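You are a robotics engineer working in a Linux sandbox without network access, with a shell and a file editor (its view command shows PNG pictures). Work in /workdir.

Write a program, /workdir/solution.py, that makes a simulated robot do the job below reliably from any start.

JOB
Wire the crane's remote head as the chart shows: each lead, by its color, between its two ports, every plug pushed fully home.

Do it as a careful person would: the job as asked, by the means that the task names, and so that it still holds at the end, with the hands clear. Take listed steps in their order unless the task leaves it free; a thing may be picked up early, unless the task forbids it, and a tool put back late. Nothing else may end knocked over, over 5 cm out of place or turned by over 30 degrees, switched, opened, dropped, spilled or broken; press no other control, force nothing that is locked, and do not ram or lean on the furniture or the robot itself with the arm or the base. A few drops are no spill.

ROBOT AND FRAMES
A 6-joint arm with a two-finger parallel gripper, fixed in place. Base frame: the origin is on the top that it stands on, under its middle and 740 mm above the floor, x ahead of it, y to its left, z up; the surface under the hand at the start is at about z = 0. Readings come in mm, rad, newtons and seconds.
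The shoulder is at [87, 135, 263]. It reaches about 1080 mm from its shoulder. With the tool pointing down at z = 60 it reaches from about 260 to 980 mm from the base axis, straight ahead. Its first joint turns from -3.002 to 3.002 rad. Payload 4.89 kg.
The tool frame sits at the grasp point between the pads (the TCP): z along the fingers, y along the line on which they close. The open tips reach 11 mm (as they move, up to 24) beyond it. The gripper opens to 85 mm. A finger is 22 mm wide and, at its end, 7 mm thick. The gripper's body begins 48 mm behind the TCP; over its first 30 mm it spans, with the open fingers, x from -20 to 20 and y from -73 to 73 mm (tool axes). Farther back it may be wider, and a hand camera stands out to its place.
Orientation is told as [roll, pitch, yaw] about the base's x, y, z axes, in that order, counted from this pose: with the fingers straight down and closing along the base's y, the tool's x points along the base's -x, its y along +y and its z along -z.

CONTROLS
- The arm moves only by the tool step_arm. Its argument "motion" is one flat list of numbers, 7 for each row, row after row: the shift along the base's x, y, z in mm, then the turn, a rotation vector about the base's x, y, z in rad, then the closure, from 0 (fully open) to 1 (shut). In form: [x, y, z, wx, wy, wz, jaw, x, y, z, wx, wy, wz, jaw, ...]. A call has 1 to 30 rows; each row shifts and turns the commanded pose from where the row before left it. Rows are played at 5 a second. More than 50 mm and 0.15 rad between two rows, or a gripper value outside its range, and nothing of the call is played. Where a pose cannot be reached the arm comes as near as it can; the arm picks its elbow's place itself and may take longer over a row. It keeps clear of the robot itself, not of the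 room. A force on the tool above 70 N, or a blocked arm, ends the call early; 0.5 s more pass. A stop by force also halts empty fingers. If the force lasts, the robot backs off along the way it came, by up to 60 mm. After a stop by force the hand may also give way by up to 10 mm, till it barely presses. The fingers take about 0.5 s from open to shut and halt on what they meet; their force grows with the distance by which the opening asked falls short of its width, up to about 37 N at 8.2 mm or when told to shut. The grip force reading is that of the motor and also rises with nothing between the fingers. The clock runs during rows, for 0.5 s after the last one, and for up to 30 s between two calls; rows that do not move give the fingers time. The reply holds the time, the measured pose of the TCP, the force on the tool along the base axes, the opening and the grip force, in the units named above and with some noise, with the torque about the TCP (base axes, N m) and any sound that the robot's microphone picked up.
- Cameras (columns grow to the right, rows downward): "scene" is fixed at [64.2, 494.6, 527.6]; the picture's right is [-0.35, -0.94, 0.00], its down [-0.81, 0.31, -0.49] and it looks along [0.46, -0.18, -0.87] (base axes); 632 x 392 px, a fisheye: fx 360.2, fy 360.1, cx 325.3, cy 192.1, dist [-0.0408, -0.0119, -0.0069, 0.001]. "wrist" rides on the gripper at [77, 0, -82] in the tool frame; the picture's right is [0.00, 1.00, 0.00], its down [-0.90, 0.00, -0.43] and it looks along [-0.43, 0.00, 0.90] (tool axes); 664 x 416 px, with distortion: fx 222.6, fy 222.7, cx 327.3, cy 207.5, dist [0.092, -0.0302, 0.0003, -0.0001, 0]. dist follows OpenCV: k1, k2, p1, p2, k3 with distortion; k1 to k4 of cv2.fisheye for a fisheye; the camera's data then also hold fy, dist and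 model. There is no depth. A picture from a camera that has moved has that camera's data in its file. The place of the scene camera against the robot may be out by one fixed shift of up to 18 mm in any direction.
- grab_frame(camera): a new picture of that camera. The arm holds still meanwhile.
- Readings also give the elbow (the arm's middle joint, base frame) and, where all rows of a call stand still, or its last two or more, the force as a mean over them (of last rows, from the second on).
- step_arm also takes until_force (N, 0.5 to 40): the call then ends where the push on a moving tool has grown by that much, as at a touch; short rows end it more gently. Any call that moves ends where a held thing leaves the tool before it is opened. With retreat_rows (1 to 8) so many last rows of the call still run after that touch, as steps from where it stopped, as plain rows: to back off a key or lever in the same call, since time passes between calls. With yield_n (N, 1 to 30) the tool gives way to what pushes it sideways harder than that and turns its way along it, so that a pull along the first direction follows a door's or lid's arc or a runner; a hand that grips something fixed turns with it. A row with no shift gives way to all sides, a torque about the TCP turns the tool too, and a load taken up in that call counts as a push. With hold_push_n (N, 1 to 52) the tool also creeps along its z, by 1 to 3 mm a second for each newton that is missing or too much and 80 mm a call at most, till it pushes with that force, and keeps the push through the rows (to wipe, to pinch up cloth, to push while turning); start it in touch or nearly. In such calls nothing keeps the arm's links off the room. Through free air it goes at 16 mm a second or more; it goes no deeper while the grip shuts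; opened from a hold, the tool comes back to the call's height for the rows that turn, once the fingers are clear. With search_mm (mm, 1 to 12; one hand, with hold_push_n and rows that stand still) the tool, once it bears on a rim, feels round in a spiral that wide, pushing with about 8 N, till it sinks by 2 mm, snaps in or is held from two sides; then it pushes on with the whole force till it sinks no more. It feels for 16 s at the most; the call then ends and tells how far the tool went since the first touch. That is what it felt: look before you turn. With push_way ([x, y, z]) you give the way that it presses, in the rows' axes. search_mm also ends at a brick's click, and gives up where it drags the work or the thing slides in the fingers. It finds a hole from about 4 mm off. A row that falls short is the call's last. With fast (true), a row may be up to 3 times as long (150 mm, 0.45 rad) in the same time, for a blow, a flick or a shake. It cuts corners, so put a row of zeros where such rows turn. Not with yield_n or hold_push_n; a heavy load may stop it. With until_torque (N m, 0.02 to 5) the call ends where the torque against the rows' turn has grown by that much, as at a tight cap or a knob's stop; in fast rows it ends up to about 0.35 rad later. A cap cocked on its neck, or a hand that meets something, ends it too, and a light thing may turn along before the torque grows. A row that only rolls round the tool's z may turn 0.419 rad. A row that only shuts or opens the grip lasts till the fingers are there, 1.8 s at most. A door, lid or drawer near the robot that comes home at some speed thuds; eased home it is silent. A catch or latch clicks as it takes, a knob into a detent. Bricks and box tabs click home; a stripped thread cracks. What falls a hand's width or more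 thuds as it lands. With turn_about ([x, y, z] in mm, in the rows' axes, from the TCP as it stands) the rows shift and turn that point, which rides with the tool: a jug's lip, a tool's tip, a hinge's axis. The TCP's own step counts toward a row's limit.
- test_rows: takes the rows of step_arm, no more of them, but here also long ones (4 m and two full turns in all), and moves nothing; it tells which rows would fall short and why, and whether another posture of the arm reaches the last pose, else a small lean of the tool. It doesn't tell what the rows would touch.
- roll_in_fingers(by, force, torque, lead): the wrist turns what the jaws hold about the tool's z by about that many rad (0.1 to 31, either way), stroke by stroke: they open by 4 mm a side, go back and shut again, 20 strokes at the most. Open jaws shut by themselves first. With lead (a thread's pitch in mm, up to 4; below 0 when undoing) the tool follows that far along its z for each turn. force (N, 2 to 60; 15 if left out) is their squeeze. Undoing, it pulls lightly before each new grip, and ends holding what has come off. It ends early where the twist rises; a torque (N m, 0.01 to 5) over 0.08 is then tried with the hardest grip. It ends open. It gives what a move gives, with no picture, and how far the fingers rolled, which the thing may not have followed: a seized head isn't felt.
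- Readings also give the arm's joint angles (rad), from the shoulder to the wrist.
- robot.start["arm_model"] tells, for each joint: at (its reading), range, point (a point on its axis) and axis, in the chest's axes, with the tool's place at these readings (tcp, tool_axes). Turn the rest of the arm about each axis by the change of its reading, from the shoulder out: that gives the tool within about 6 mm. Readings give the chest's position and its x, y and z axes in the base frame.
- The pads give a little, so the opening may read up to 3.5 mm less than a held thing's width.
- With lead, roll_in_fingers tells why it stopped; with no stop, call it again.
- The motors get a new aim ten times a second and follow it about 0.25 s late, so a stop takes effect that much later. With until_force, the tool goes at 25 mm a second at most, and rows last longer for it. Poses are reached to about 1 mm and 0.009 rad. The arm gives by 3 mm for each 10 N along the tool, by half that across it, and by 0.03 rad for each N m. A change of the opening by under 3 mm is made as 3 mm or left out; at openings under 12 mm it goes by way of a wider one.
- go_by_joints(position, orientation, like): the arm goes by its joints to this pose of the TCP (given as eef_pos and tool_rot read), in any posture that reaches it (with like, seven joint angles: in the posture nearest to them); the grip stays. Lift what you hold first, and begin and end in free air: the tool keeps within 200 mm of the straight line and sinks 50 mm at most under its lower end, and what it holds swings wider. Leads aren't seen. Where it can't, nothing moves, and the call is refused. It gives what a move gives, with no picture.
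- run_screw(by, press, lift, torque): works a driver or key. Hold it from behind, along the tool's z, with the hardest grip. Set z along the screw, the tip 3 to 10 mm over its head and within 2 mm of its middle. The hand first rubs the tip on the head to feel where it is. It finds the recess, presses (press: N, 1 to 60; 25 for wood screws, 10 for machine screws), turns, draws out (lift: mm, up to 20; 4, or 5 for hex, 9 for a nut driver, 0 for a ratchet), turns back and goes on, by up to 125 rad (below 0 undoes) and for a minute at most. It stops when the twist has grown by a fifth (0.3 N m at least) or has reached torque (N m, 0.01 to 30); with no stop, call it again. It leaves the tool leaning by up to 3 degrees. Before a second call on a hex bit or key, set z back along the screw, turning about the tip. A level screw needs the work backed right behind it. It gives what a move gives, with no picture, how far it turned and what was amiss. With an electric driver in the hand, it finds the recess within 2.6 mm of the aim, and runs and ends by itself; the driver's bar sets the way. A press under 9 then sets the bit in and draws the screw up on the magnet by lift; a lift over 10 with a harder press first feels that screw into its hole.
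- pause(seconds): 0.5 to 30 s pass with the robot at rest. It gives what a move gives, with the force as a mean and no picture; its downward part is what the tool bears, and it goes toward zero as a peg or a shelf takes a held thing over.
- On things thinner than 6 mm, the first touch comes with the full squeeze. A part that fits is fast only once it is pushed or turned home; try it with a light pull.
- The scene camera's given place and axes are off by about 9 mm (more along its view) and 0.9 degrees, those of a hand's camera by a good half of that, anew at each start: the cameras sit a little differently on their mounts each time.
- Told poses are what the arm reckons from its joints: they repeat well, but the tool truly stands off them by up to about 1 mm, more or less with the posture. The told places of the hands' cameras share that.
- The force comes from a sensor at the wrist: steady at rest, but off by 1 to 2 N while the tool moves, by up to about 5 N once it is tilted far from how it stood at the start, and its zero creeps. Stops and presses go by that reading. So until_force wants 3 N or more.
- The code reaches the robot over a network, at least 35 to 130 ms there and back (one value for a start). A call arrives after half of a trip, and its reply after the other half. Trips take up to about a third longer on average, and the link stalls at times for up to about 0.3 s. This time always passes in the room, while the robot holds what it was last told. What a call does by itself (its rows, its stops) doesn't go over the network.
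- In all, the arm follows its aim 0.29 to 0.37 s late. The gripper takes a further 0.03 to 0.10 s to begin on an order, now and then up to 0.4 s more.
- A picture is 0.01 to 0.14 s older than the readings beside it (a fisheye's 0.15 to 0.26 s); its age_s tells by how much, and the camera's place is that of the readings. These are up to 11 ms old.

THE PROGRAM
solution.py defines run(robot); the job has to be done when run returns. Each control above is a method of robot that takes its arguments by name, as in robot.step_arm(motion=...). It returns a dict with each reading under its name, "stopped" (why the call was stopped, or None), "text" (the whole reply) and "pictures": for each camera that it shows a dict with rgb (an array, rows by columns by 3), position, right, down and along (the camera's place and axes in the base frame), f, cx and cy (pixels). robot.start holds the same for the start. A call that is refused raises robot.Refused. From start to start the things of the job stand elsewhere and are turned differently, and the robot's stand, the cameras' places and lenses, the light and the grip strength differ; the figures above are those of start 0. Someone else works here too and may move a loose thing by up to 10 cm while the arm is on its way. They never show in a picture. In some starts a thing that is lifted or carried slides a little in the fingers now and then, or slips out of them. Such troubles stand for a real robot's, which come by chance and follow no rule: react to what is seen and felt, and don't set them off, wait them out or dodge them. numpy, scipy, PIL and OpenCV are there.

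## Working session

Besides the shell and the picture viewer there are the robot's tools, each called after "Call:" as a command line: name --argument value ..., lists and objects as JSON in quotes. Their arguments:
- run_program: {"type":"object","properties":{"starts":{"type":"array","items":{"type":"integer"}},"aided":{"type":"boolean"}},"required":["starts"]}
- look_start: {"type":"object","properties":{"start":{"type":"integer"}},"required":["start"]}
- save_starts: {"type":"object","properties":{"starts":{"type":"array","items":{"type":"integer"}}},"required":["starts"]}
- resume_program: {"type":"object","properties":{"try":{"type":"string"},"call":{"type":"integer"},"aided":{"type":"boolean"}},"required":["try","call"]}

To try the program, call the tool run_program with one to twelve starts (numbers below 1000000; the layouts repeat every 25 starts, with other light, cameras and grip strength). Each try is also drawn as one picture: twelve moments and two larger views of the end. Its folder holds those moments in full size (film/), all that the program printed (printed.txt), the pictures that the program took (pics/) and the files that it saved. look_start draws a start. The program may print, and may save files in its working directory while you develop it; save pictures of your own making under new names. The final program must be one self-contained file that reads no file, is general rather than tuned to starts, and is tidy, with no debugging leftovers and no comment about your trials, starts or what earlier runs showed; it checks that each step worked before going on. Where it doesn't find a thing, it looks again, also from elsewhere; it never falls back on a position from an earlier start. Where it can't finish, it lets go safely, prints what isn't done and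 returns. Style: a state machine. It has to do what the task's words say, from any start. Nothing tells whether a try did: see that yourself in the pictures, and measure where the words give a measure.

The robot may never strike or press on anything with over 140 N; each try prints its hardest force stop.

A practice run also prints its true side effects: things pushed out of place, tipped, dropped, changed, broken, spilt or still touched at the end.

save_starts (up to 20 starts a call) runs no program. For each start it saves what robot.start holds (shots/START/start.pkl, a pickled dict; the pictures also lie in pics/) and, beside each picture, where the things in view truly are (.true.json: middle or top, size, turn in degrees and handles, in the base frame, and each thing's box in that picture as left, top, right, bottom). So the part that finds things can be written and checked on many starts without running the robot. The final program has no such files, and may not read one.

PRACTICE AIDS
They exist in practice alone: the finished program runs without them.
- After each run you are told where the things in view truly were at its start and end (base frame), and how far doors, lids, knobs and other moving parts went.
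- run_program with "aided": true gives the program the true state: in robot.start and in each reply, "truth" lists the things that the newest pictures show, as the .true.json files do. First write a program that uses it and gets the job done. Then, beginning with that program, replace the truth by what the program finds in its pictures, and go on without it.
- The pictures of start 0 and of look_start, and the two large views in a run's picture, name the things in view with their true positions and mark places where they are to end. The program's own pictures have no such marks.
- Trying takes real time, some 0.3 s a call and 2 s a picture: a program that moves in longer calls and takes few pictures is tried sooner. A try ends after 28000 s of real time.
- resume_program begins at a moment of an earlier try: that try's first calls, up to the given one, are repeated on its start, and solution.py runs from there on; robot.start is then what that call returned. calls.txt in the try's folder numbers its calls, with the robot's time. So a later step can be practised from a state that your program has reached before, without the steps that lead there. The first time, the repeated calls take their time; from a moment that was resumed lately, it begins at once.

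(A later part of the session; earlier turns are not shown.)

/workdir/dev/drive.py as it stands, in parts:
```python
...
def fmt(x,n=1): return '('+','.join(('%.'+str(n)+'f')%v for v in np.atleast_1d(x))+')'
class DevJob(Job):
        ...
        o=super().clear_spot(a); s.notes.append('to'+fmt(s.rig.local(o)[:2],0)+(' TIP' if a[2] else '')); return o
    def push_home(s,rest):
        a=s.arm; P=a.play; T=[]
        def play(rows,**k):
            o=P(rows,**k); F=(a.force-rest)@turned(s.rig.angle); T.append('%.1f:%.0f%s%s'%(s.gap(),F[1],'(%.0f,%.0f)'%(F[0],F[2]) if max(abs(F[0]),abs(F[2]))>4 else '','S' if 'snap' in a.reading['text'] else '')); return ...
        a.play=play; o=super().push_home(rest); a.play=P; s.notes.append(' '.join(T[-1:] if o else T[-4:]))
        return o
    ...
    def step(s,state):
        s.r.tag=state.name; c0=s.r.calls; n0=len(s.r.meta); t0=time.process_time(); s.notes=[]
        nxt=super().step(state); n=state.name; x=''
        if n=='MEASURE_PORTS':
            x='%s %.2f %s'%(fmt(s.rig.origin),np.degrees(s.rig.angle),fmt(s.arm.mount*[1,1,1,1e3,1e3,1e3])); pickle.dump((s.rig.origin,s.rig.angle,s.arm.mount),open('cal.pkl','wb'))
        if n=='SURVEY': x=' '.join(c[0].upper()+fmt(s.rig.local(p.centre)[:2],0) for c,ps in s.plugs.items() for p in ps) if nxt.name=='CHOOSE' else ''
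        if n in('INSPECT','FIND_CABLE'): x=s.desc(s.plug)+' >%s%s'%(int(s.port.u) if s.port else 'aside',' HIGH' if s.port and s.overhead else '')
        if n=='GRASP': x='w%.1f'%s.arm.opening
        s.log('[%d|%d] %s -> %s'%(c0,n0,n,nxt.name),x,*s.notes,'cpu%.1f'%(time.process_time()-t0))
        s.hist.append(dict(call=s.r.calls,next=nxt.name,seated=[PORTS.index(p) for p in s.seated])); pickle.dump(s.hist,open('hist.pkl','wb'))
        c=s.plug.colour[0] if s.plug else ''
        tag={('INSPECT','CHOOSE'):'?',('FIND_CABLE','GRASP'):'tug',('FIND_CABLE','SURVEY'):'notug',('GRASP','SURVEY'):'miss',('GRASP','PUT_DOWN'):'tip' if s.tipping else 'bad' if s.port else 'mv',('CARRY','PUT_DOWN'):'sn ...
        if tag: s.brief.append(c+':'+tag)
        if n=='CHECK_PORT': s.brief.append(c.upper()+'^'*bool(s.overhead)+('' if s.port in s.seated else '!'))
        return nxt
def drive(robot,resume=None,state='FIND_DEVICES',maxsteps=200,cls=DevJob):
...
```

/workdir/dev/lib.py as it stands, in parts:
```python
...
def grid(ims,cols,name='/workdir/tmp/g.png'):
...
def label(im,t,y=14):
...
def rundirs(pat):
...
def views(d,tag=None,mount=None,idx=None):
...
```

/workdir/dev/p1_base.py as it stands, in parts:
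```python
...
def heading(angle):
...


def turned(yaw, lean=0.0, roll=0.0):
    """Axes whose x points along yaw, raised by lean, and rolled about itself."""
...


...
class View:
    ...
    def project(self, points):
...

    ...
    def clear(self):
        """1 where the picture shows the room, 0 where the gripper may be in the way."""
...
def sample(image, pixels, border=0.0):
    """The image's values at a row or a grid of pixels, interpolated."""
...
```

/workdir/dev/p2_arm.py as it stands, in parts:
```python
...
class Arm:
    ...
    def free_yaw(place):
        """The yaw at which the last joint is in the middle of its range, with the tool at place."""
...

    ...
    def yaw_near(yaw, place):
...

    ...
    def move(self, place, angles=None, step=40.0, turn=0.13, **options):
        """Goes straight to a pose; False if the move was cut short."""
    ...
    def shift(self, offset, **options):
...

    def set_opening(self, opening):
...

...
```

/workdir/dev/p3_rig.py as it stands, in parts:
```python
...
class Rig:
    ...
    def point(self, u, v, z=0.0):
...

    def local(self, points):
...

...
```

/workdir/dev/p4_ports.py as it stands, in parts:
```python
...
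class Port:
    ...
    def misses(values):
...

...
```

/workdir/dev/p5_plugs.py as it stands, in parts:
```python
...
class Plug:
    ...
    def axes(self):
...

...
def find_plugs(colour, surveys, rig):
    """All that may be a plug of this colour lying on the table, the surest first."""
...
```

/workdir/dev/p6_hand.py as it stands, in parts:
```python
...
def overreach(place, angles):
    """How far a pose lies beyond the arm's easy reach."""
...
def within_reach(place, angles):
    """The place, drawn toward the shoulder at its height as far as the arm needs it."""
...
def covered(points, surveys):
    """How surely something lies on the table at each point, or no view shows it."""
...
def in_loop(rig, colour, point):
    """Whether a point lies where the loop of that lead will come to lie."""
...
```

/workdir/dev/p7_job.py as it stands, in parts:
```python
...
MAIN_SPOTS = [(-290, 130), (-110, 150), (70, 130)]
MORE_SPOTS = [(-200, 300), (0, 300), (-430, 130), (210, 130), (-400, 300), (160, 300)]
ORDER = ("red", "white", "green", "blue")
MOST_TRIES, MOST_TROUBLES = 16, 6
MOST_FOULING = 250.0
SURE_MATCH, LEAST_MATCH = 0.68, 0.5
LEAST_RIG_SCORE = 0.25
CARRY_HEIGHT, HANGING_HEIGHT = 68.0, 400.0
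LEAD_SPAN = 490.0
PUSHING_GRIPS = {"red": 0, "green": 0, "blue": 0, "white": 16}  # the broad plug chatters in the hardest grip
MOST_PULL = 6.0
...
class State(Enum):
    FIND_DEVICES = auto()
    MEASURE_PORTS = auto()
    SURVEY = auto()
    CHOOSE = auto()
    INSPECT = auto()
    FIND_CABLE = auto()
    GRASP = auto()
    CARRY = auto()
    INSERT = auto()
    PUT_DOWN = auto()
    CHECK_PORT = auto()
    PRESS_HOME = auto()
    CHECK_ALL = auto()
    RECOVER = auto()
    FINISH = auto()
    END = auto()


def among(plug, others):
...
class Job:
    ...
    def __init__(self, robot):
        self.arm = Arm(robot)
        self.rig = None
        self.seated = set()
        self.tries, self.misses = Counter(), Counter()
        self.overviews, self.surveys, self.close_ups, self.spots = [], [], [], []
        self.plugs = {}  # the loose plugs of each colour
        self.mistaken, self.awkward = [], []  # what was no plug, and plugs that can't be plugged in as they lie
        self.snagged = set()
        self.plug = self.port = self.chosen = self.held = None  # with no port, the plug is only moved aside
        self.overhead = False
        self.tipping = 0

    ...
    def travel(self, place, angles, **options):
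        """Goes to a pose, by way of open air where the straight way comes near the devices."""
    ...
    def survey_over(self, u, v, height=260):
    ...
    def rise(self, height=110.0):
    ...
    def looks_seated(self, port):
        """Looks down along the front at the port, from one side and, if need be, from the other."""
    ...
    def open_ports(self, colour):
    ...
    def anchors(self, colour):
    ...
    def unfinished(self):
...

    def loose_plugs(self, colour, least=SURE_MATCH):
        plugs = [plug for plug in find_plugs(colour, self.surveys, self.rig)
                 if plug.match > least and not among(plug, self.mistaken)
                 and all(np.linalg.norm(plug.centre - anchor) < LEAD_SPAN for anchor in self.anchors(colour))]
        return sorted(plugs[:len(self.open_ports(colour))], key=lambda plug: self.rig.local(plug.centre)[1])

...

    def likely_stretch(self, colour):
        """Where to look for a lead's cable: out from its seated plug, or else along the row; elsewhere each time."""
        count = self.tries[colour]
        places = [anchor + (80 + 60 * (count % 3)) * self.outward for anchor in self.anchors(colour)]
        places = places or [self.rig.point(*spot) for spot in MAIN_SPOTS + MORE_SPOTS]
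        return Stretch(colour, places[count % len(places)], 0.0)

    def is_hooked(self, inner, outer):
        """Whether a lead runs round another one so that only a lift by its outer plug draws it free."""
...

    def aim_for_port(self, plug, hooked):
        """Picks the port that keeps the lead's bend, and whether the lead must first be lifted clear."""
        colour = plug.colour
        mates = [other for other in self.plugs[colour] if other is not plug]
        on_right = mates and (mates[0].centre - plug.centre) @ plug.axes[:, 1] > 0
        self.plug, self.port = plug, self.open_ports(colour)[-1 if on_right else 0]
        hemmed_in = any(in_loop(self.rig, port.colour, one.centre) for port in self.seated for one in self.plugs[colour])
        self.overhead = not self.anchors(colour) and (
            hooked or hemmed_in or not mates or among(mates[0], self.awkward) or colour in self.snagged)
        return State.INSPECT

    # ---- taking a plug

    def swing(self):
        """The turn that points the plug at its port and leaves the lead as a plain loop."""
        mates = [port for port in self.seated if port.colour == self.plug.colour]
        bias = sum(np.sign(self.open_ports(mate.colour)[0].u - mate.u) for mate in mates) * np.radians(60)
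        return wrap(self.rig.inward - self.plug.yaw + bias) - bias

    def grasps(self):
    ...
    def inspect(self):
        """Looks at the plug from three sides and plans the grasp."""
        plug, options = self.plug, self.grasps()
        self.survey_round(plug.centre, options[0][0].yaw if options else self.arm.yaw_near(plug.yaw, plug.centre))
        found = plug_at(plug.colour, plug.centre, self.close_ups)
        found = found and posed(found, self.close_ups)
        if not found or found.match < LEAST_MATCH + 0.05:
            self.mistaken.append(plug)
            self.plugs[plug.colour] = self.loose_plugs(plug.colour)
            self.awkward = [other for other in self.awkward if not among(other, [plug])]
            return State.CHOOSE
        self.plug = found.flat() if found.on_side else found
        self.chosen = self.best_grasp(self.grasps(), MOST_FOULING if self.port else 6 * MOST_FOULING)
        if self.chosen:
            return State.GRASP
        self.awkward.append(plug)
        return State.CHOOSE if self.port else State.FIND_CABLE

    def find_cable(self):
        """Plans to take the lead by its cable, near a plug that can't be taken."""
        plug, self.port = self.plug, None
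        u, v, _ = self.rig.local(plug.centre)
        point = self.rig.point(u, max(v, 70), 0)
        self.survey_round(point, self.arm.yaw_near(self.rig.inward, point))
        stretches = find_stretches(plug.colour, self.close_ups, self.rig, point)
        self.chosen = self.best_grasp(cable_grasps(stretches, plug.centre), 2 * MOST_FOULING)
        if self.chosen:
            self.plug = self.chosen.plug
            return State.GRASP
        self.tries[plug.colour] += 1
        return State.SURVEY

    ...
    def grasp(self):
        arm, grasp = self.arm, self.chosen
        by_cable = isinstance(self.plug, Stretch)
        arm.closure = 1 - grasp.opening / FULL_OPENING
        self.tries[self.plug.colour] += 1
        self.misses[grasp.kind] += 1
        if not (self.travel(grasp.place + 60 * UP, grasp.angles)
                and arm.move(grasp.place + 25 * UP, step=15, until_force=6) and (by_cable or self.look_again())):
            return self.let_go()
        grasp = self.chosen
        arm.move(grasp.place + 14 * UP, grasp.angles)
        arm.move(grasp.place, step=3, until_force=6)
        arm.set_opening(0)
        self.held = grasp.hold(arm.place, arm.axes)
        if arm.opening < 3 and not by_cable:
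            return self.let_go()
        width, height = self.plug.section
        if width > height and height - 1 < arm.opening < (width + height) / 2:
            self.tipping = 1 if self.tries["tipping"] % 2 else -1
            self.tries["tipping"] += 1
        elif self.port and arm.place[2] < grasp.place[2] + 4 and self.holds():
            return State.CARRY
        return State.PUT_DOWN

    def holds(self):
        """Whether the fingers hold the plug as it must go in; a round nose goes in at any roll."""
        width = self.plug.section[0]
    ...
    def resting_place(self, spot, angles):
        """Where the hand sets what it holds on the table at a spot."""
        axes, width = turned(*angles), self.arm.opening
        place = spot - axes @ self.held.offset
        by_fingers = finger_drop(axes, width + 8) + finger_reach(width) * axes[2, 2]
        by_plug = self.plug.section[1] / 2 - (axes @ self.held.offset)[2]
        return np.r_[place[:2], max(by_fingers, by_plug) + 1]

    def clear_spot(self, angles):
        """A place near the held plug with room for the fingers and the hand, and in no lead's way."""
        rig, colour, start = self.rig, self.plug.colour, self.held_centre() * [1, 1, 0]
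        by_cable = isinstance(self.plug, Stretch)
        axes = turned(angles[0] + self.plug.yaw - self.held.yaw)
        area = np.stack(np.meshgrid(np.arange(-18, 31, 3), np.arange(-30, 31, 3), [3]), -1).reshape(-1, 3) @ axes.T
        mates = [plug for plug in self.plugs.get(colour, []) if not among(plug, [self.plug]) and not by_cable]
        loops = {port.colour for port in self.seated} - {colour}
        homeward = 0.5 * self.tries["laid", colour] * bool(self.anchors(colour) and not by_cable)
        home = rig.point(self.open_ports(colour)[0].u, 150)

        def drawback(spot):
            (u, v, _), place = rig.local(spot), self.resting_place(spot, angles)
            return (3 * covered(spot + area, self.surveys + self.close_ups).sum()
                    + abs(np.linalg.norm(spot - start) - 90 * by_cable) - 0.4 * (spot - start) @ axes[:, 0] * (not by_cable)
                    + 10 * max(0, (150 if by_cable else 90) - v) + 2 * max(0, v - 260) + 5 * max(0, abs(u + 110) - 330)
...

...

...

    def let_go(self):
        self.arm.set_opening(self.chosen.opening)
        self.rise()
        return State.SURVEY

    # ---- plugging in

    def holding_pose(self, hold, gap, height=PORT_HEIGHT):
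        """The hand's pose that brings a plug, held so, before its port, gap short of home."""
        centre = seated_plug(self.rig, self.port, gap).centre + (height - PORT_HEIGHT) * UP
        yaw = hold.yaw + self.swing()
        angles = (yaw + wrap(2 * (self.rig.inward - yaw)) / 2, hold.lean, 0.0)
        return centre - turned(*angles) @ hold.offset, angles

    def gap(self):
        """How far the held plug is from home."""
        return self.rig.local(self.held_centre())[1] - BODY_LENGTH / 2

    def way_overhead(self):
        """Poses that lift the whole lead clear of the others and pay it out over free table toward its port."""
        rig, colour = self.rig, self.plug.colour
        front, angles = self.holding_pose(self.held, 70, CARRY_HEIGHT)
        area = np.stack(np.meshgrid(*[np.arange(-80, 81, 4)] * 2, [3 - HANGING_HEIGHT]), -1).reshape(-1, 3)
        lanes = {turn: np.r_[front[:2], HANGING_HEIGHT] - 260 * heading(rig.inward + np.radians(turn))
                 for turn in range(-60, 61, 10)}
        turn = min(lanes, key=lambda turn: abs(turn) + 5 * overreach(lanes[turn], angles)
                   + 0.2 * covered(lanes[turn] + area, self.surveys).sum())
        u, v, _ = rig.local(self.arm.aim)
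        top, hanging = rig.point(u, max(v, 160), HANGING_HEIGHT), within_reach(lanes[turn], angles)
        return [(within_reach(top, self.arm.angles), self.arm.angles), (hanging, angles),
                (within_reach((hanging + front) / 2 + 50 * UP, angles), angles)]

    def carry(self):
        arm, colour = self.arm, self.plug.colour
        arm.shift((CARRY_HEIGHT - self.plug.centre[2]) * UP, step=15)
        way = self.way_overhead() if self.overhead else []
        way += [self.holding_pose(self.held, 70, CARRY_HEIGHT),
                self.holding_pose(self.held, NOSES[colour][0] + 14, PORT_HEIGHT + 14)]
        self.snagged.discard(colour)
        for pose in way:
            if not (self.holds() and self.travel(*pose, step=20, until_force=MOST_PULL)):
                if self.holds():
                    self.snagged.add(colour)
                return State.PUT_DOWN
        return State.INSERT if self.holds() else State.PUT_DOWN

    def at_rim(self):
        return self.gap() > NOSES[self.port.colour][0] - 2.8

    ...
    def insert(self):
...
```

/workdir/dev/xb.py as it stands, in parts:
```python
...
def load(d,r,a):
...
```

View /workdir/runs/038_start130/film.png

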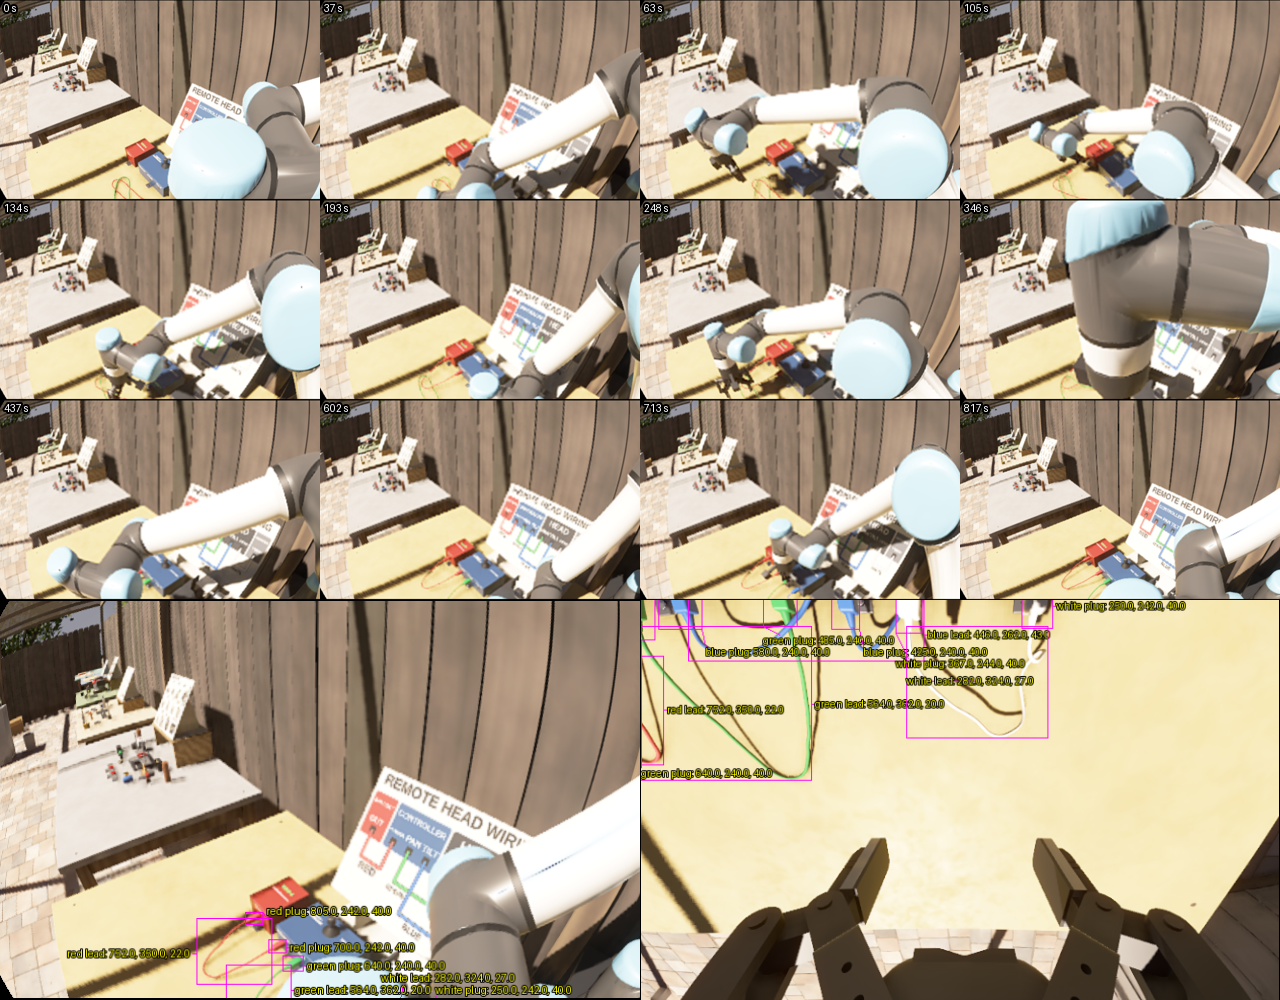

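```bash
cd /workdir && cat > tmp/lay.py <<'E'
import sys; sys.path.insert(0,'/workdir')
from dev.lib import *
best={}
for d in rundirs('0*start*'):
    if os.path.exists(d+'/meta.pkl') and os.path.exists(d+'/cal.pkl') and 'from' not in d and int(d.split('/')[-1][:3])>=29 and not d.endswith('037_start135'):
        meta=pickle.load(open(d+'/meta.pkl','rb'))
        if meta[0]['tag'].startswith('FIND') and sum(m['tag']=='SURVEY' for m in meta)>=3: best[int(d.split('start')[-1])%25]=d
ims=[]
sel=[int(x) for x in sys.argv[1].split(',')] if len(sys.argv)>1 else sorted(best)
for k in sel:
    if k not in best: print('no',k); continue
    d=best[k]; o,a,m=pickle.load(open(d+'/cal.pkl','rb')); rig=Rig(o,a)
    meta=pickle.load(open(d+'/meta.pkl','rb')); idx=[i for i,x in enumerate(meta) if x['tag']=='SURVEY'][:3]
    V=views(d,idx=idx,mount=m); c=1.6
    u,v=np.meshgrid(np.arange(-580,270,c),np.arange(380,-10,-c)); g=rig.point(u,v,4)
    W=[sample(x.clear(),x.project(g))/np.linalg.norm(g-x.place,axis=-1)**2 for x in V]; I=np.array([sample(x.rgb,x.project(g)) for x in V])
    im=np.take_along_axis(I,np.argmax(W,0)[None,...,None],0)[0].copy()
    im=np.uint8(255*(im/255.)**1.6)
    for p in PORTS: cv2.circle(im,(int((p.u+580)/c),int(380/c)),4,{'red':(255,0,0),'green':(0,255,0),'blue':(0,0,255),'white':(255,255,255)}[p.colour],-1)
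    ims.append(label(im,k))
grid(ims,3)
E
python tmp/lay.py 0,1,2,3,4,5,6,7,8,9,10,11; cp tmp/g.png tmp/g1.png; python tmp/lay.py 12,13,14,15,16,17,18,19,20,21,22,23,24
```

```text
no 3
no 6
no 11
no 12
```

View /workdir/tmp/g1.png

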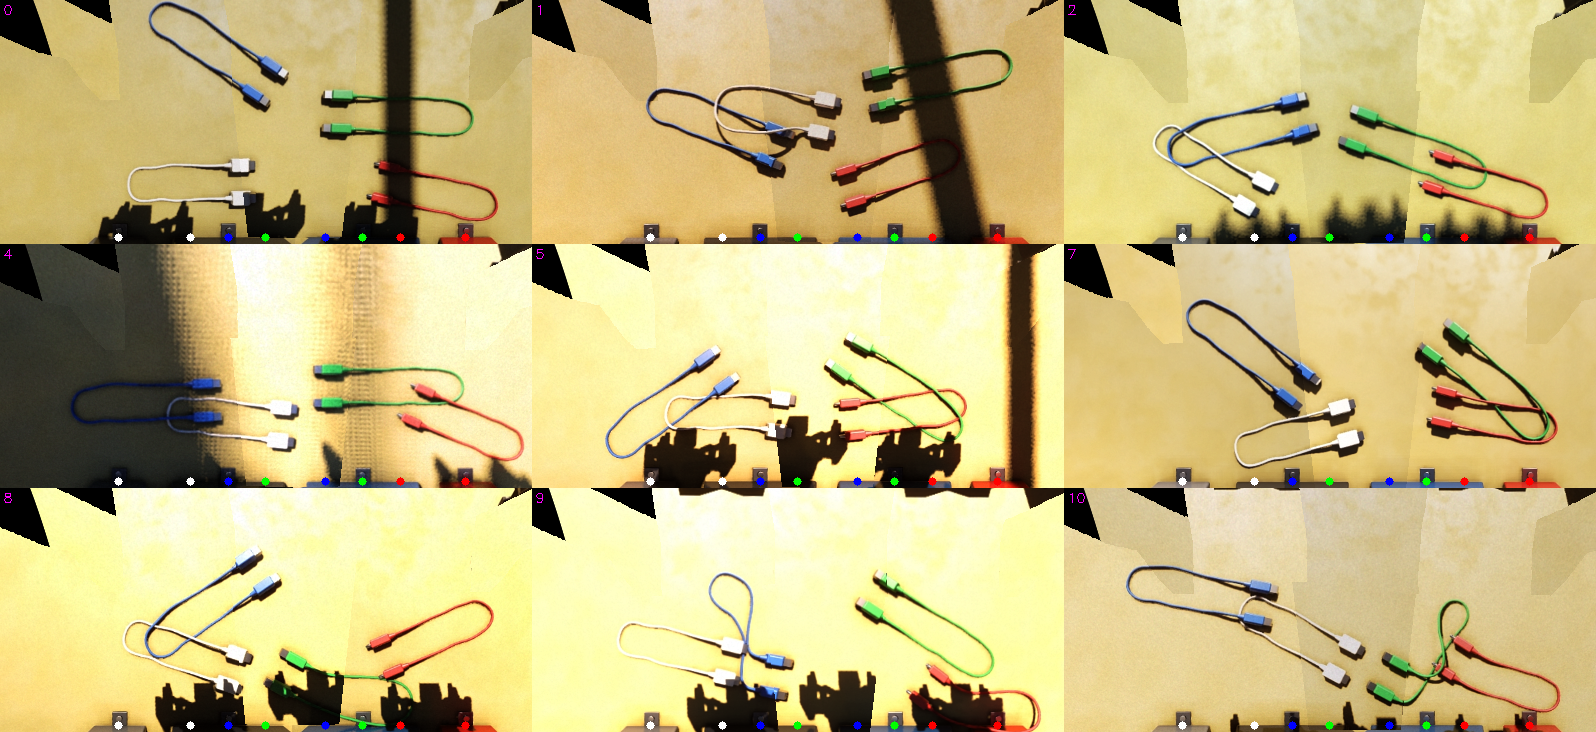

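View /workdir/tmp/g.png

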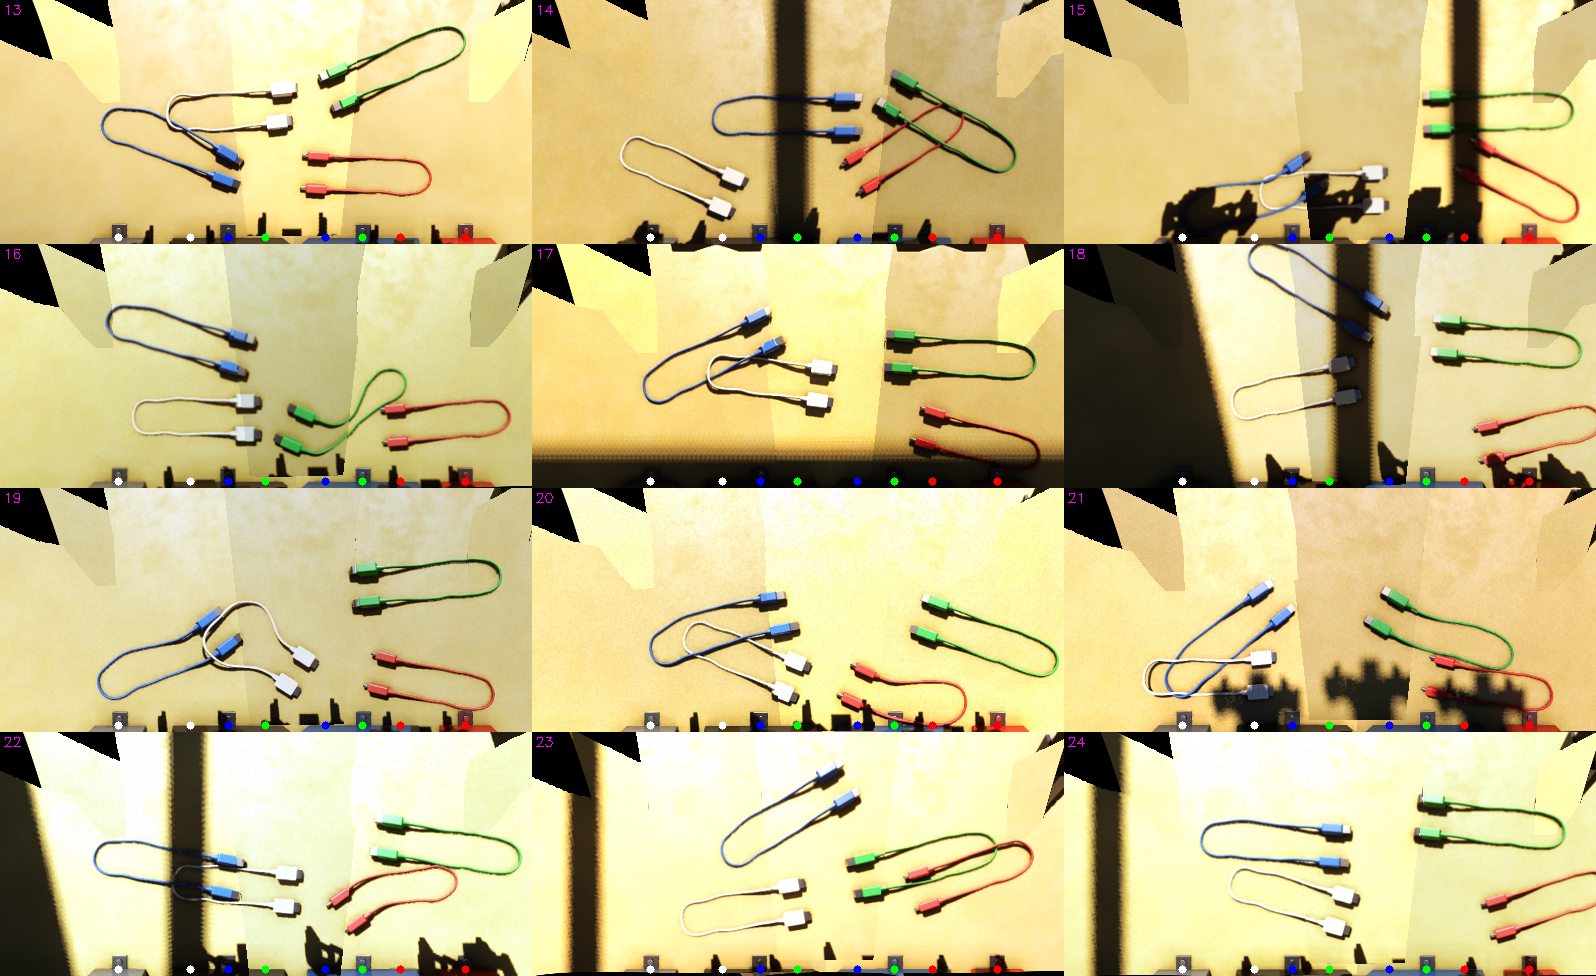

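```bash
cd /workdir && grep "SURVEY ->" runs/038_start130/log.txt | cut -c1-200; cat tmp/pm.py; python tmp/pm.py m 038_start130:44,55,70,77,90,101,110
```

```text
[37|18] SURVEY -> CHOOSE R(-63,75) R(-72,126) W(-190,82) W(-183,134) G(-87,175) B(-276,152) B(-307,195) cpu1.0
[77|28] SURVEY -> CHOOSE R(-16,134) W(-190,82) W(-183,134) G(-53,168) B(-276,152) B(-306,195) cpu1.2
[114|37] SURVEY -> CHOOSE W(-190,82) W(-183,134) G(-50,168) B(-276,152) B(-307,195) cpu1.0
[155|47] SURVEY -> CHOOSE W(-183,133) G(-50,168) B(-276,152) B(-306,195) cpu1.1
[197|58] SURVEY -> CHOOSE W(-184,133) B(-276,152) B(-307,195) cpu1.1
[251|73] SURVEY -> CHOOSE W(-185,132) B(-262,301) cpu1.2
[275|80] SURVEY -> CHOOSE W(-207,100) B(-247,282) cpu1.2
[321|93] SURVEY -> CHOOSE W(-208,100) cpu0.6
[353|104] SURVEY -> CHOOSE W(-269,149) cpu0.8
[394|113] SURVEY -> CHOOSE B(-305,172) cpu0.3
[432|122] SURVEY -> PRESS_HOME  cpu0.0
"""pm.py RUN idx-list [maps] : pictures (and maps) of a run"""
import sys
from dev.lib import *
ims=[]
for spec in sys.argv[2:]:
    r,idx=spec.split(':'); d=rundirs(r)[0]; o,an,m=pickle.load(open(d+'/cal.pkl','rb')); rig=Rig(o,an)
    V=views(d,mount=m,idx=[int(i) for i in idx.split(',')])
    for v in V:
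        ims.append(label(v.rgb,f'{r} {v.i} {v.tag}'))
        if sys.argv[1]=='m': S=Survey(v,rig); ims.append(showmaps(S.maps,S.table))
sc=0.75 if len(ims)>9 else 1
grid([cv2.resize(np.uint8(np.clip(i,0,255)),None,fx=sc,fy=sc,interpolation=cv2.INTER_AREA) for i in ims],4 if sc<1 else (2 if len(ims) in(2,4) else 3))
```

View /workdir/tmp/g.png

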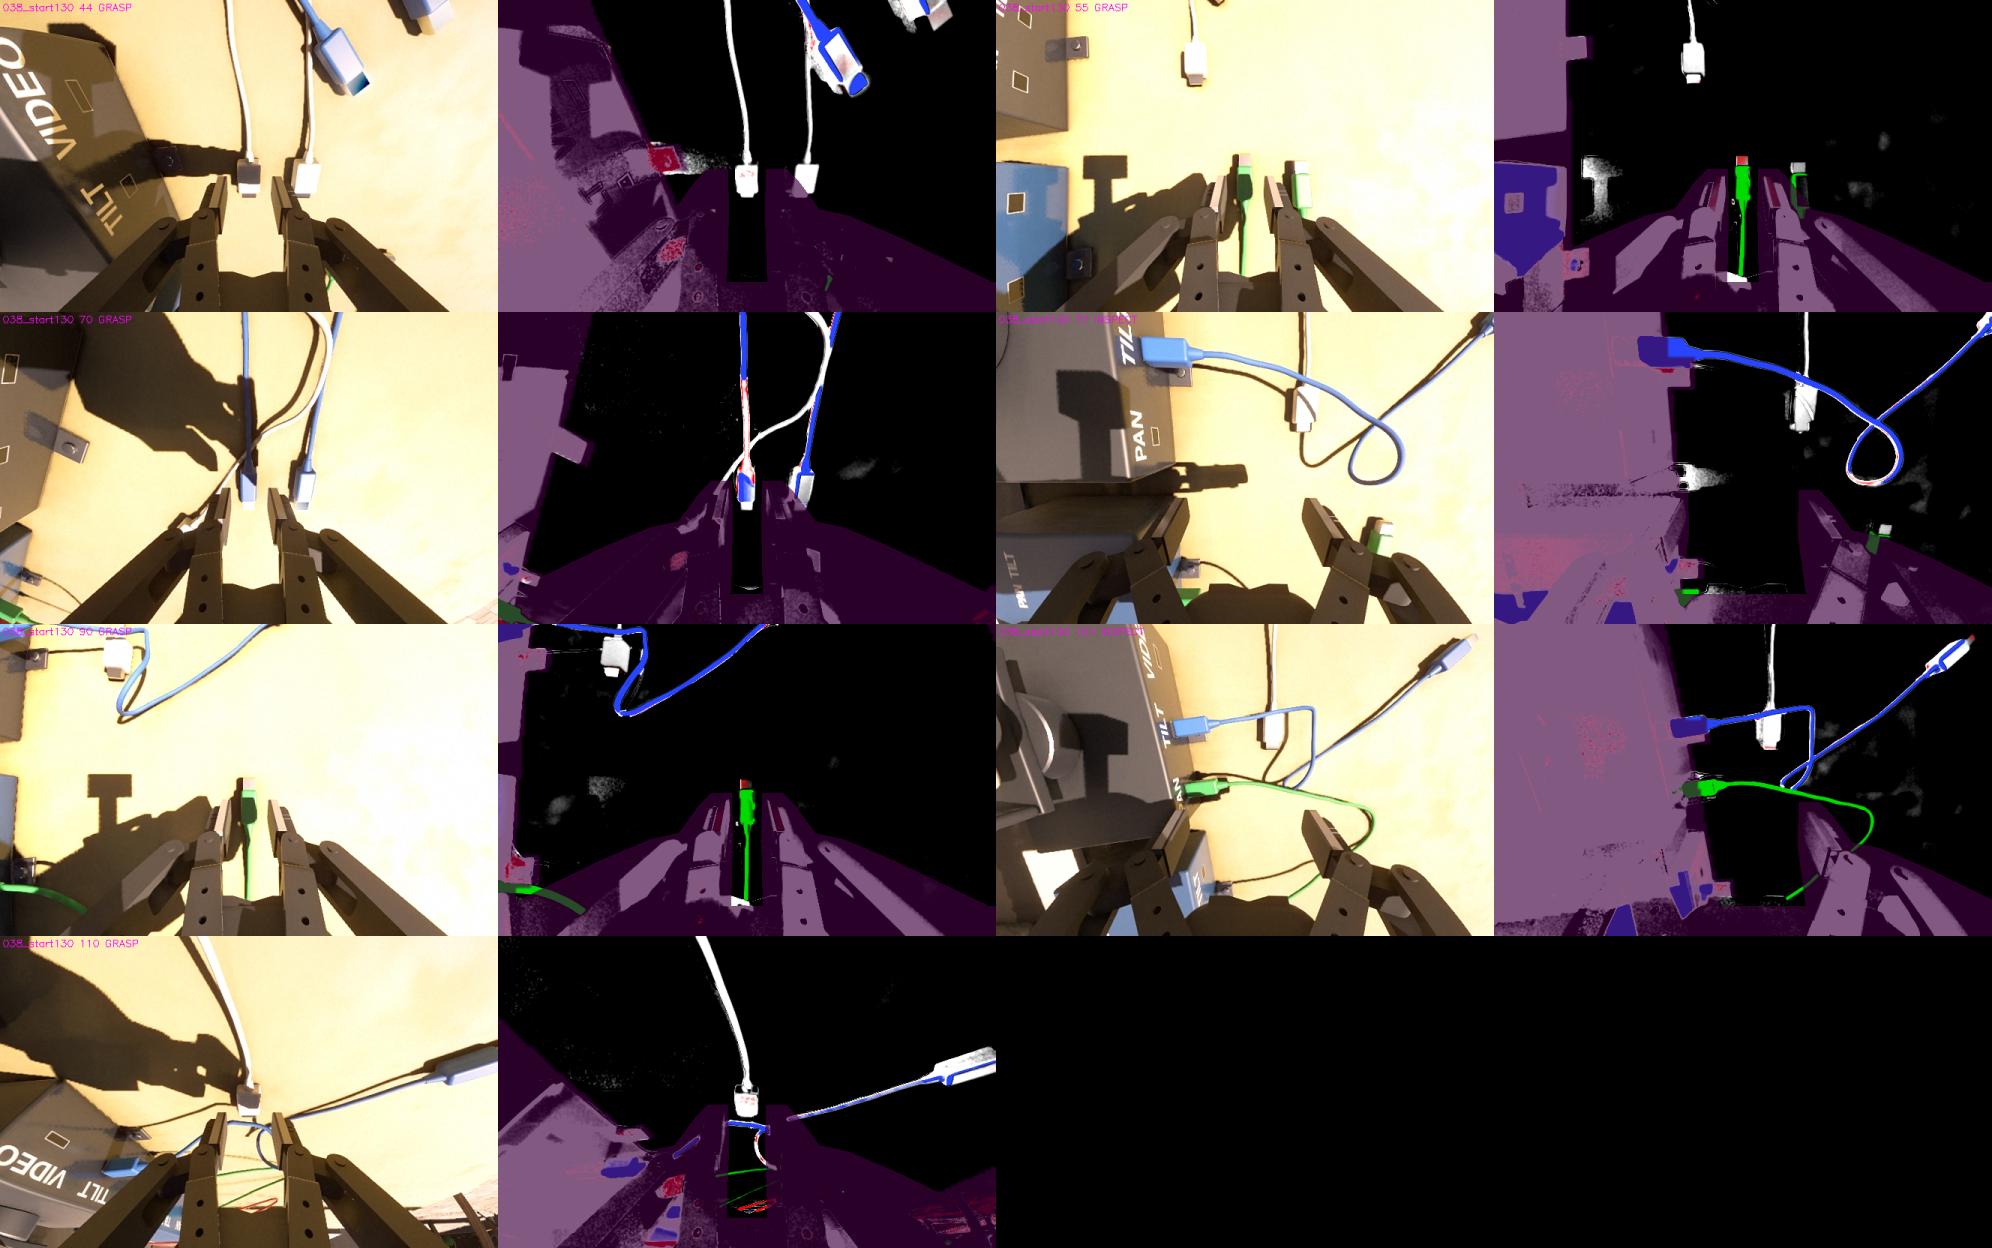

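```bash
cd /workdir && mkdir -p old/dev038 && cp dev/p*.py old/dev038/ && python - <<'E'
s=open('dev/p7_job.py').read()
def rep(a,b,new):
    global s
    i=s.index(a); j=s.index(b,i)
    s=s[:i]+new+s[j:]
def sub(a,b):
    global s
    assert a in s,a
    s=s.replace(a,b)
sub("    CARRY = auto()\n","    PARK = auto()\n    CARRY = auto()\n")
sub("        self.plugs = {}  # the loose plugs of each colour\n","        self.found = {}  # what may be plugs, by colour and number of surveys\n")
sub("CARRY_HEIGHT, HANGING_HEIGHT = 68.0, 400.0\n","CARRY_HEIGHT, HANGING_HEIGHT, LANE_LENGTH = 68.0, 400.0, 280.0\n")
sub("MOST_TRIES, MOST_TROUBLES = 16, 6\n","MOST_TRIES, MOST_CLEARINGS, MOST_TROUBLES = 16, 6, 6\n")
rep("    def loose_plugs(self","    def likely_stretch(self",'''    def loose_plugs(self, colour, least=LEAST_MATCH):
        """The lead's plugs that lie on the table, the one nearest to the row first."""
        key = colour, len(self.surveys)
        if key not in self.found:
            self.found[key] = find_plugs(colour, self.surveys, self.rig)
        plugs = [plug for plug in self.found[key] if plug.match > least and not among(plug, self.mistaken)
                 and all(np.linalg.norm(plug.centre - anchor) < LEAD_SPAN for anchor in self.anchors(colour))]
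        return sorted(plugs[:len(self.open_ports(colour))], key=lambda plug: self.rig.local(plug.centre)[1])

    def mates(self, plug):
        """The plug at the lead's other end, if it is loose and seen."""
        return [other for other in self.loose_plugs(plug.colour) if not among(other, [plug])]

    def in_way_of(self, colour):
        """The loose plugs of other leads that this lead's loop would cover."""
        return [plug for other in self.unfinished() if other != colour for plug in self.loose_plugs(other)
                if in_loop(self.rig, colour, plug.centre)]

    def survey(self):
        if self.arm.heard_pop:
            return State.CHECK_ALL
        if not self.unfinished():
            return State.PRESS_HOME
        u = self.rig.local(self.arm.place)[0]
        self.surveys = [self.survey_over(*spot) for spot in (MAIN_SPOTS if u < -110 else MAIN_SPOTS[::-1])]
        self.found, self.spots, self.awkward = {}, list(MORE_SPOTS), []
        return State.CHOOSE

    def search(self, colour):
        """Looks from more and more places, until the lead's loose plugs are found; gives those not awkward."""
        ports = self.open_ports(colour)
        self.spots.sort(key=lambda spot: -abs(spot[0] - ports[0].u))
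        while len(self.loose_plugs(colour, SURE_MATCH)) < len(ports) and self.spots:
            self.surveys.append(self.survey_over(*self.spots.pop()))
        return [plug for plug in self.loose_plugs(colour) if not among(plug, self.awkward)]

    def choose(self):
        """Picks the next plug. A lead once begun is finished, as two half-plugged leads wind round each other."""
        begun = [colour for colour in self.unfinished() if self.anchors(colour)]
        colours = sorted(begun or self.unfinished(), key=lambda colour: len(self.in_way_of(colour)))
        self.port, self.overhead = None, False
        for colour in colours:
            plugs = self.search(colour)
            if begun and colour in self.snagged:
                self.snagged.remove(colour)
                self.plug = self.likely_stretch(colour)
                return State.FIND_CABLE
            if begun and self.in_way_of(colour) and self.tries["clearing", colour] < MOST_CLEARINGS:
                self.tries["clearing", colour] += 1
                return self.clear_away(self.in_way_of(colour)[0])
            if plugs:
                return self.aim_for_port(*self.first_end(plugs))
        return self.stir(colours)

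    def clear_away(self, plug):
        """Sets out to park the whole lead of a plug that is in the way, or else to move it a little."""
        plugs = self.search(plug.colour)
        self.overhead = bool(plugs and not self.anchors(plug.colour))
        self.plug = self.first_end(plugs)[0] if self.overhead else plug
        return State.INSPECT if plugs else State.FIND_CABLE

    def stir(self, colours):
        """With no plug ready to go in: moves an awkward one, or draws a hidden one out by its cable."""
        missing = [colour for colour in colours if not self.loose_plugs(colour)]
        filled = {port for colour in missing for port in self.open_ports(colour) if self.looks_seated(port)}
        self.seated |= filled
        options = self.awkward[::-1] + [self.likely_stretch(colour) for colour in missing if not filled]
        if not options:
            return State.SURVEY
        self.plug = options[self.tries["moves"] % len(options)]
        self.tries.update(["moves", ("moves", self.plug.colour)])
        if isinstance(self.plug, Stretch):
            self.mistaken = []
            return State.FIND_CABLE
        return State.INSPECT if self.tries["moves", self.plug.colour] % 3 else State.FIND_CABLE

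''')
rep("    def aim_for_port(self","    # ---- taking a plug",'''    def first_end(self, plugs):
        """The plug by which to take a lead, and whether the lead is hooked round another one."""
        hooked = len(plugs) == 2 and self.is_hooked(*plugs)
        return plugs[-1 if hooked != (plugs[0].colour in self.snagged) else 0], hooked

    def aim_for_port(self, plug, hooked):
        """Picks the port that keeps the lead's bend, and whether the lead must first be lifted clear."""
        colour, mates = plug.colour, self.mates(plug)
        apart = mates[0].centre - plug.centre if mates else np.zeros(3)
        left = plug.axes[:, 1] if np.linalg.norm(apart) < 130 else heading(self.rig.angle)
        self.plug, self.port = plug, self.open_ports(colour)[-1 if apart @ left > 0 else 0]
        hemmed_in = any(in_loop(self.rig, port.colour, end.centre) for port in self.seated for end in [plug] + mates)
        self.overhead = not self.anchors(colour) and (
            hooked or hemmed_in or not mates or among(mates[0], self.awkward) or colour in self.snagged)
        return State.INSPECT

''')
sub("            self.plugs[plug.colour] = self.loose_plugs(plug.colour)\n","")
sub("        return State.CHOOSE if self.port else State.FIND_CABLE","        return State.CHOOSE if self.port or self.overhead else State.FIND_CABLE")
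sub("        plug, self.port = self.plug, None\n","        plug = self.plug\n")
sub("        arm.move(grasp.place, step=3, until_force=6)\n","        if not arm.move(grasp.place, step=3, until_force=6):\n            arm.shift(1.5 * UP)\n")
sub('''            return State.CARRY
        return State.PUT_DOWN
''','''            return State.CARRY
        elif self.overhead and not self.port and arm.opening > height - 2:
            return State.PARK
        return State.PUT_DOWN
''')
sub("        mates = [plug for plug in self.plugs.get(colour, []) if not among(plug, [self.plug]) and not by_cable]\n","        mates = [] if by_cable else self.mates(self.plug)\n")
rep("    def way_overhead(self","    def at_rim(self",'''    def carry(self):
        arm, colour = self.arm, self.plug.colour
        arm.shift((CARRY_HEIGHT - self.plug.centre[2]) * UP, step=15)
        way = [self.holding_pose(self.held, 70, CARRY_HEIGHT),
               self.holding_pose(self.held, NOSES[colour][0] + 14, PORT_HEIGHT + 14)]
        if self.overhead:
            yaw = min(self.rig.inward + np.radians(np.arange(-60, 61, 10)),
                      key=lambda yaw: 60 * abs(yaw - self.rig.inward) + self.lane(*way[0], yaw)[1])
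            way = self.way_overhead(*way[0], yaw) + way
        return State.INSERT if self.draw_along(way) and self.holds() else State.PUT_DOWN

''')
rep("    def let_go(self","    # ---- plugging in",'''    def let_go(self):
        self.arm.set_opening(self.chosen.opening)
        self.rise()
        return State.SURVEY

    # ---- lifting a lead clear

    def lane(self, end, angles, yaw):
        """Where to dangle a lead so as to pay it out along yaw toward end, and what speaks against that place."""
        wanted = np.r_[end[:2], HANGING_HEIGHT] - LANE_LENGTH * heading(yaw)
        area = np.stack(np.meshgrid(*[np.arange(-80, 81, 4)] * 2, [3 - HANGING_HEIGHT]), -1).reshape(-1, 3)
        place = within_reach(wanted, angles)
        return place, 4 * np.linalg.norm(place - wanted) + 0.2 * covered(place + area, self.surveys).sum()

    def way_overhead(self, end, angles, yaw):
        """Poses that lift the whole lead clear of the others and pay it out along yaw toward end."""
        u, v, _ = self.rig.local(self.arm.aim)
        top, hanging = self.rig.point(u, max(v, 160), HANGING_HEIGHT), self.lane(end, angles, yaw)[0]
        return [(within_reach(top, self.arm.angles), self.arm.angles), (hanging, angles),
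                (within_reach((hanging + end) / 2 + 50 * UP, angles), angles)]

    def draw_along(self, way):
        """Carries the plug through the poses; False if it slips out or its lead snags."""
        self.snagged.discard(self.plug.colour)
        for pose in way:
            arrived = self.travel(*pose, step=20, until_force=MOST_PULL)
            if self.arm.opening < min(self.plug.section) - 2:
                return False
            if not arrived:
                self.snagged.add(self.plug.colour)
                return False
        return True

    def parking_pose(self, spot, yaw):
        """The hand's pose that lays the held plug on a spot, pointing along yaw."""
        angles = (self.arm.yaw_near(yaw + self.held.yaw - self.plug.yaw, spot), self.held.lean, 0.0)
        return self.resting_place(spot, angles), angles

    def parking_drawback(self, spot, yaw):
        place, angles = self.parking_pose(spot, yaw)
        hanging, drawback = self.lane(place, angles, yaw)
        strip = np.stack(np.meshgrid(np.arange(-200, 45, 4), np.arange(-36, 37, 4), [3]), -1).reshape(-1, 3)
        u, v, _ = self.rig.local(np.array([spot, hanging])).T
        home = np.mean([port.u for port in self.open_ports(self.plug.colour)])
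        return (drawback + 0.5 * covered(spot + strip @ turned(yaw).T, self.surveys).sum()
                + 20 * overreach(place, angles) + 15 * abs(angles[0] - self.arm.angles[0])
                + 500 * (abs(angles[0] - self.arm.free_yaw(spot)) > WRIST_RANGE - 0.5)
                + np.sum(3 * np.maximum(0, abs(v - 310) - 25) + 0.3 * abs(u - home)))

    def park(self):
        """Lifts the held lead out of the others and lays it along the row, beyond where the loops will lie."""
        arm, rig = self.arm, self.rig
        options = [(rig.point(u, v), rig.inward + np.radians(turn)) for u, v, turn
                   in product(range(-450, 151, 50), (270, 310, 350), (-105, -90, -75, 75, 90, 105))]
        spot, yaw = min(options, key=lambda option: self.parking_drawback(*option))
        place, angles = self.parking_pose(spot, yaw)
        self.misses[self.chosen.kind] -= 1
        arm.shift((CARRY_HEIGHT - self.plug.centre[2]) * UP, step=15)
        if not self.draw_along(self.way_overhead(place, angles, yaw) + [(place + 25 * UP, angles)]):
            return State.PUT_DOWN
        arm.move(place, step=4, until_force=6)
        return self.let_go()

''')
open('dev/p7_job.py','w').write(s)
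s=open('dev/drive.py').read()
sub("for c,ps in s.plugs.items() for p in ps)","for c in s.unfinished() for p in s.loose_plugs(c))")
sub("        if n=='CHECK_PORT':","        if n=='PARK': s.brief.append(c+':park'+('' if nxt.name=='SURVEY' else '!'))\n        if n=='CHECK_PORT':")
sub("' HIGH' if s.port and s.overhead else ''","' HIGH' if s.overhead else ''")
sub("    def push_home(s,rest):","""    def way_overhead(s,end,an,yaw):
        o=super().way_overhead(end,an,yaw); s.notes.append('lane%s>%s'%(fmt(s.rig.local(o[1][0])[:2],0),fmt(s.rig.local(end)[:2],0))); return o
    def feels_home(s,port):
        o=super().feels_home(port)
        if not o or s.r.tag!='PRESS_HOME': s.brief.append('feel%d:%d'%(port.u,o))
        return o
    def push_home(s,rest):""")
open('dev/drive.py','w').write(s)
E
grep -n "self.plugs" dev/p7_job.py; cat tmp/lg.py; python -c "
import sys; sys.path.insert(0,'/workdir')
import dev.drive"
```

```text
import sys,re,glob
d=glob.glob('/workdir/runs/'+sys.argv[1])[0]; lo=int(sys.argv[2]) if len(sys.argv)>2 else 0; hi=int(sys.argv[3]) if len(sys.argv)>3 else 9999; line=''
for l in open(d+'/log.txt'):
    l=re.sub(r' *cpu[\d.]+','',l.rstrip())
    m=re.match(r'\[(\d+)\|(\d+)\] (\w+) -> (\w+) ?(.*)',l)
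    if not m: continue
    c=int(m.group(1)); s,n,x=m.group(3,4,5); x=x.strip()
    if not lo<=c<=hi or s in('CHOOSE','FIND_DEVICES','MEASURE_PORTS'): continue
    if s=='SURVEY': print(line); line='[%s|%s]'%m.group(1,2)+(' '+x+' ::' if len(sys.argv)>4 else '')
    elif s in('INSPECT','FIND_CABLE'): line+=' #%s '%m.group(2)+x
    elif s=='GRASP': line+=' G'+x+('' if n!='SURVEY' else ' MISS')
    elif s=='CARRY': line+=' C'+x+('' if n=='INSERT' else ' STOP')
    elif s=='INSERT': line+=' I '+x
    elif s=='CHECK_PORT': line+=' ok '+x
    else: line+=' '+s+' '+x
print(line)
```

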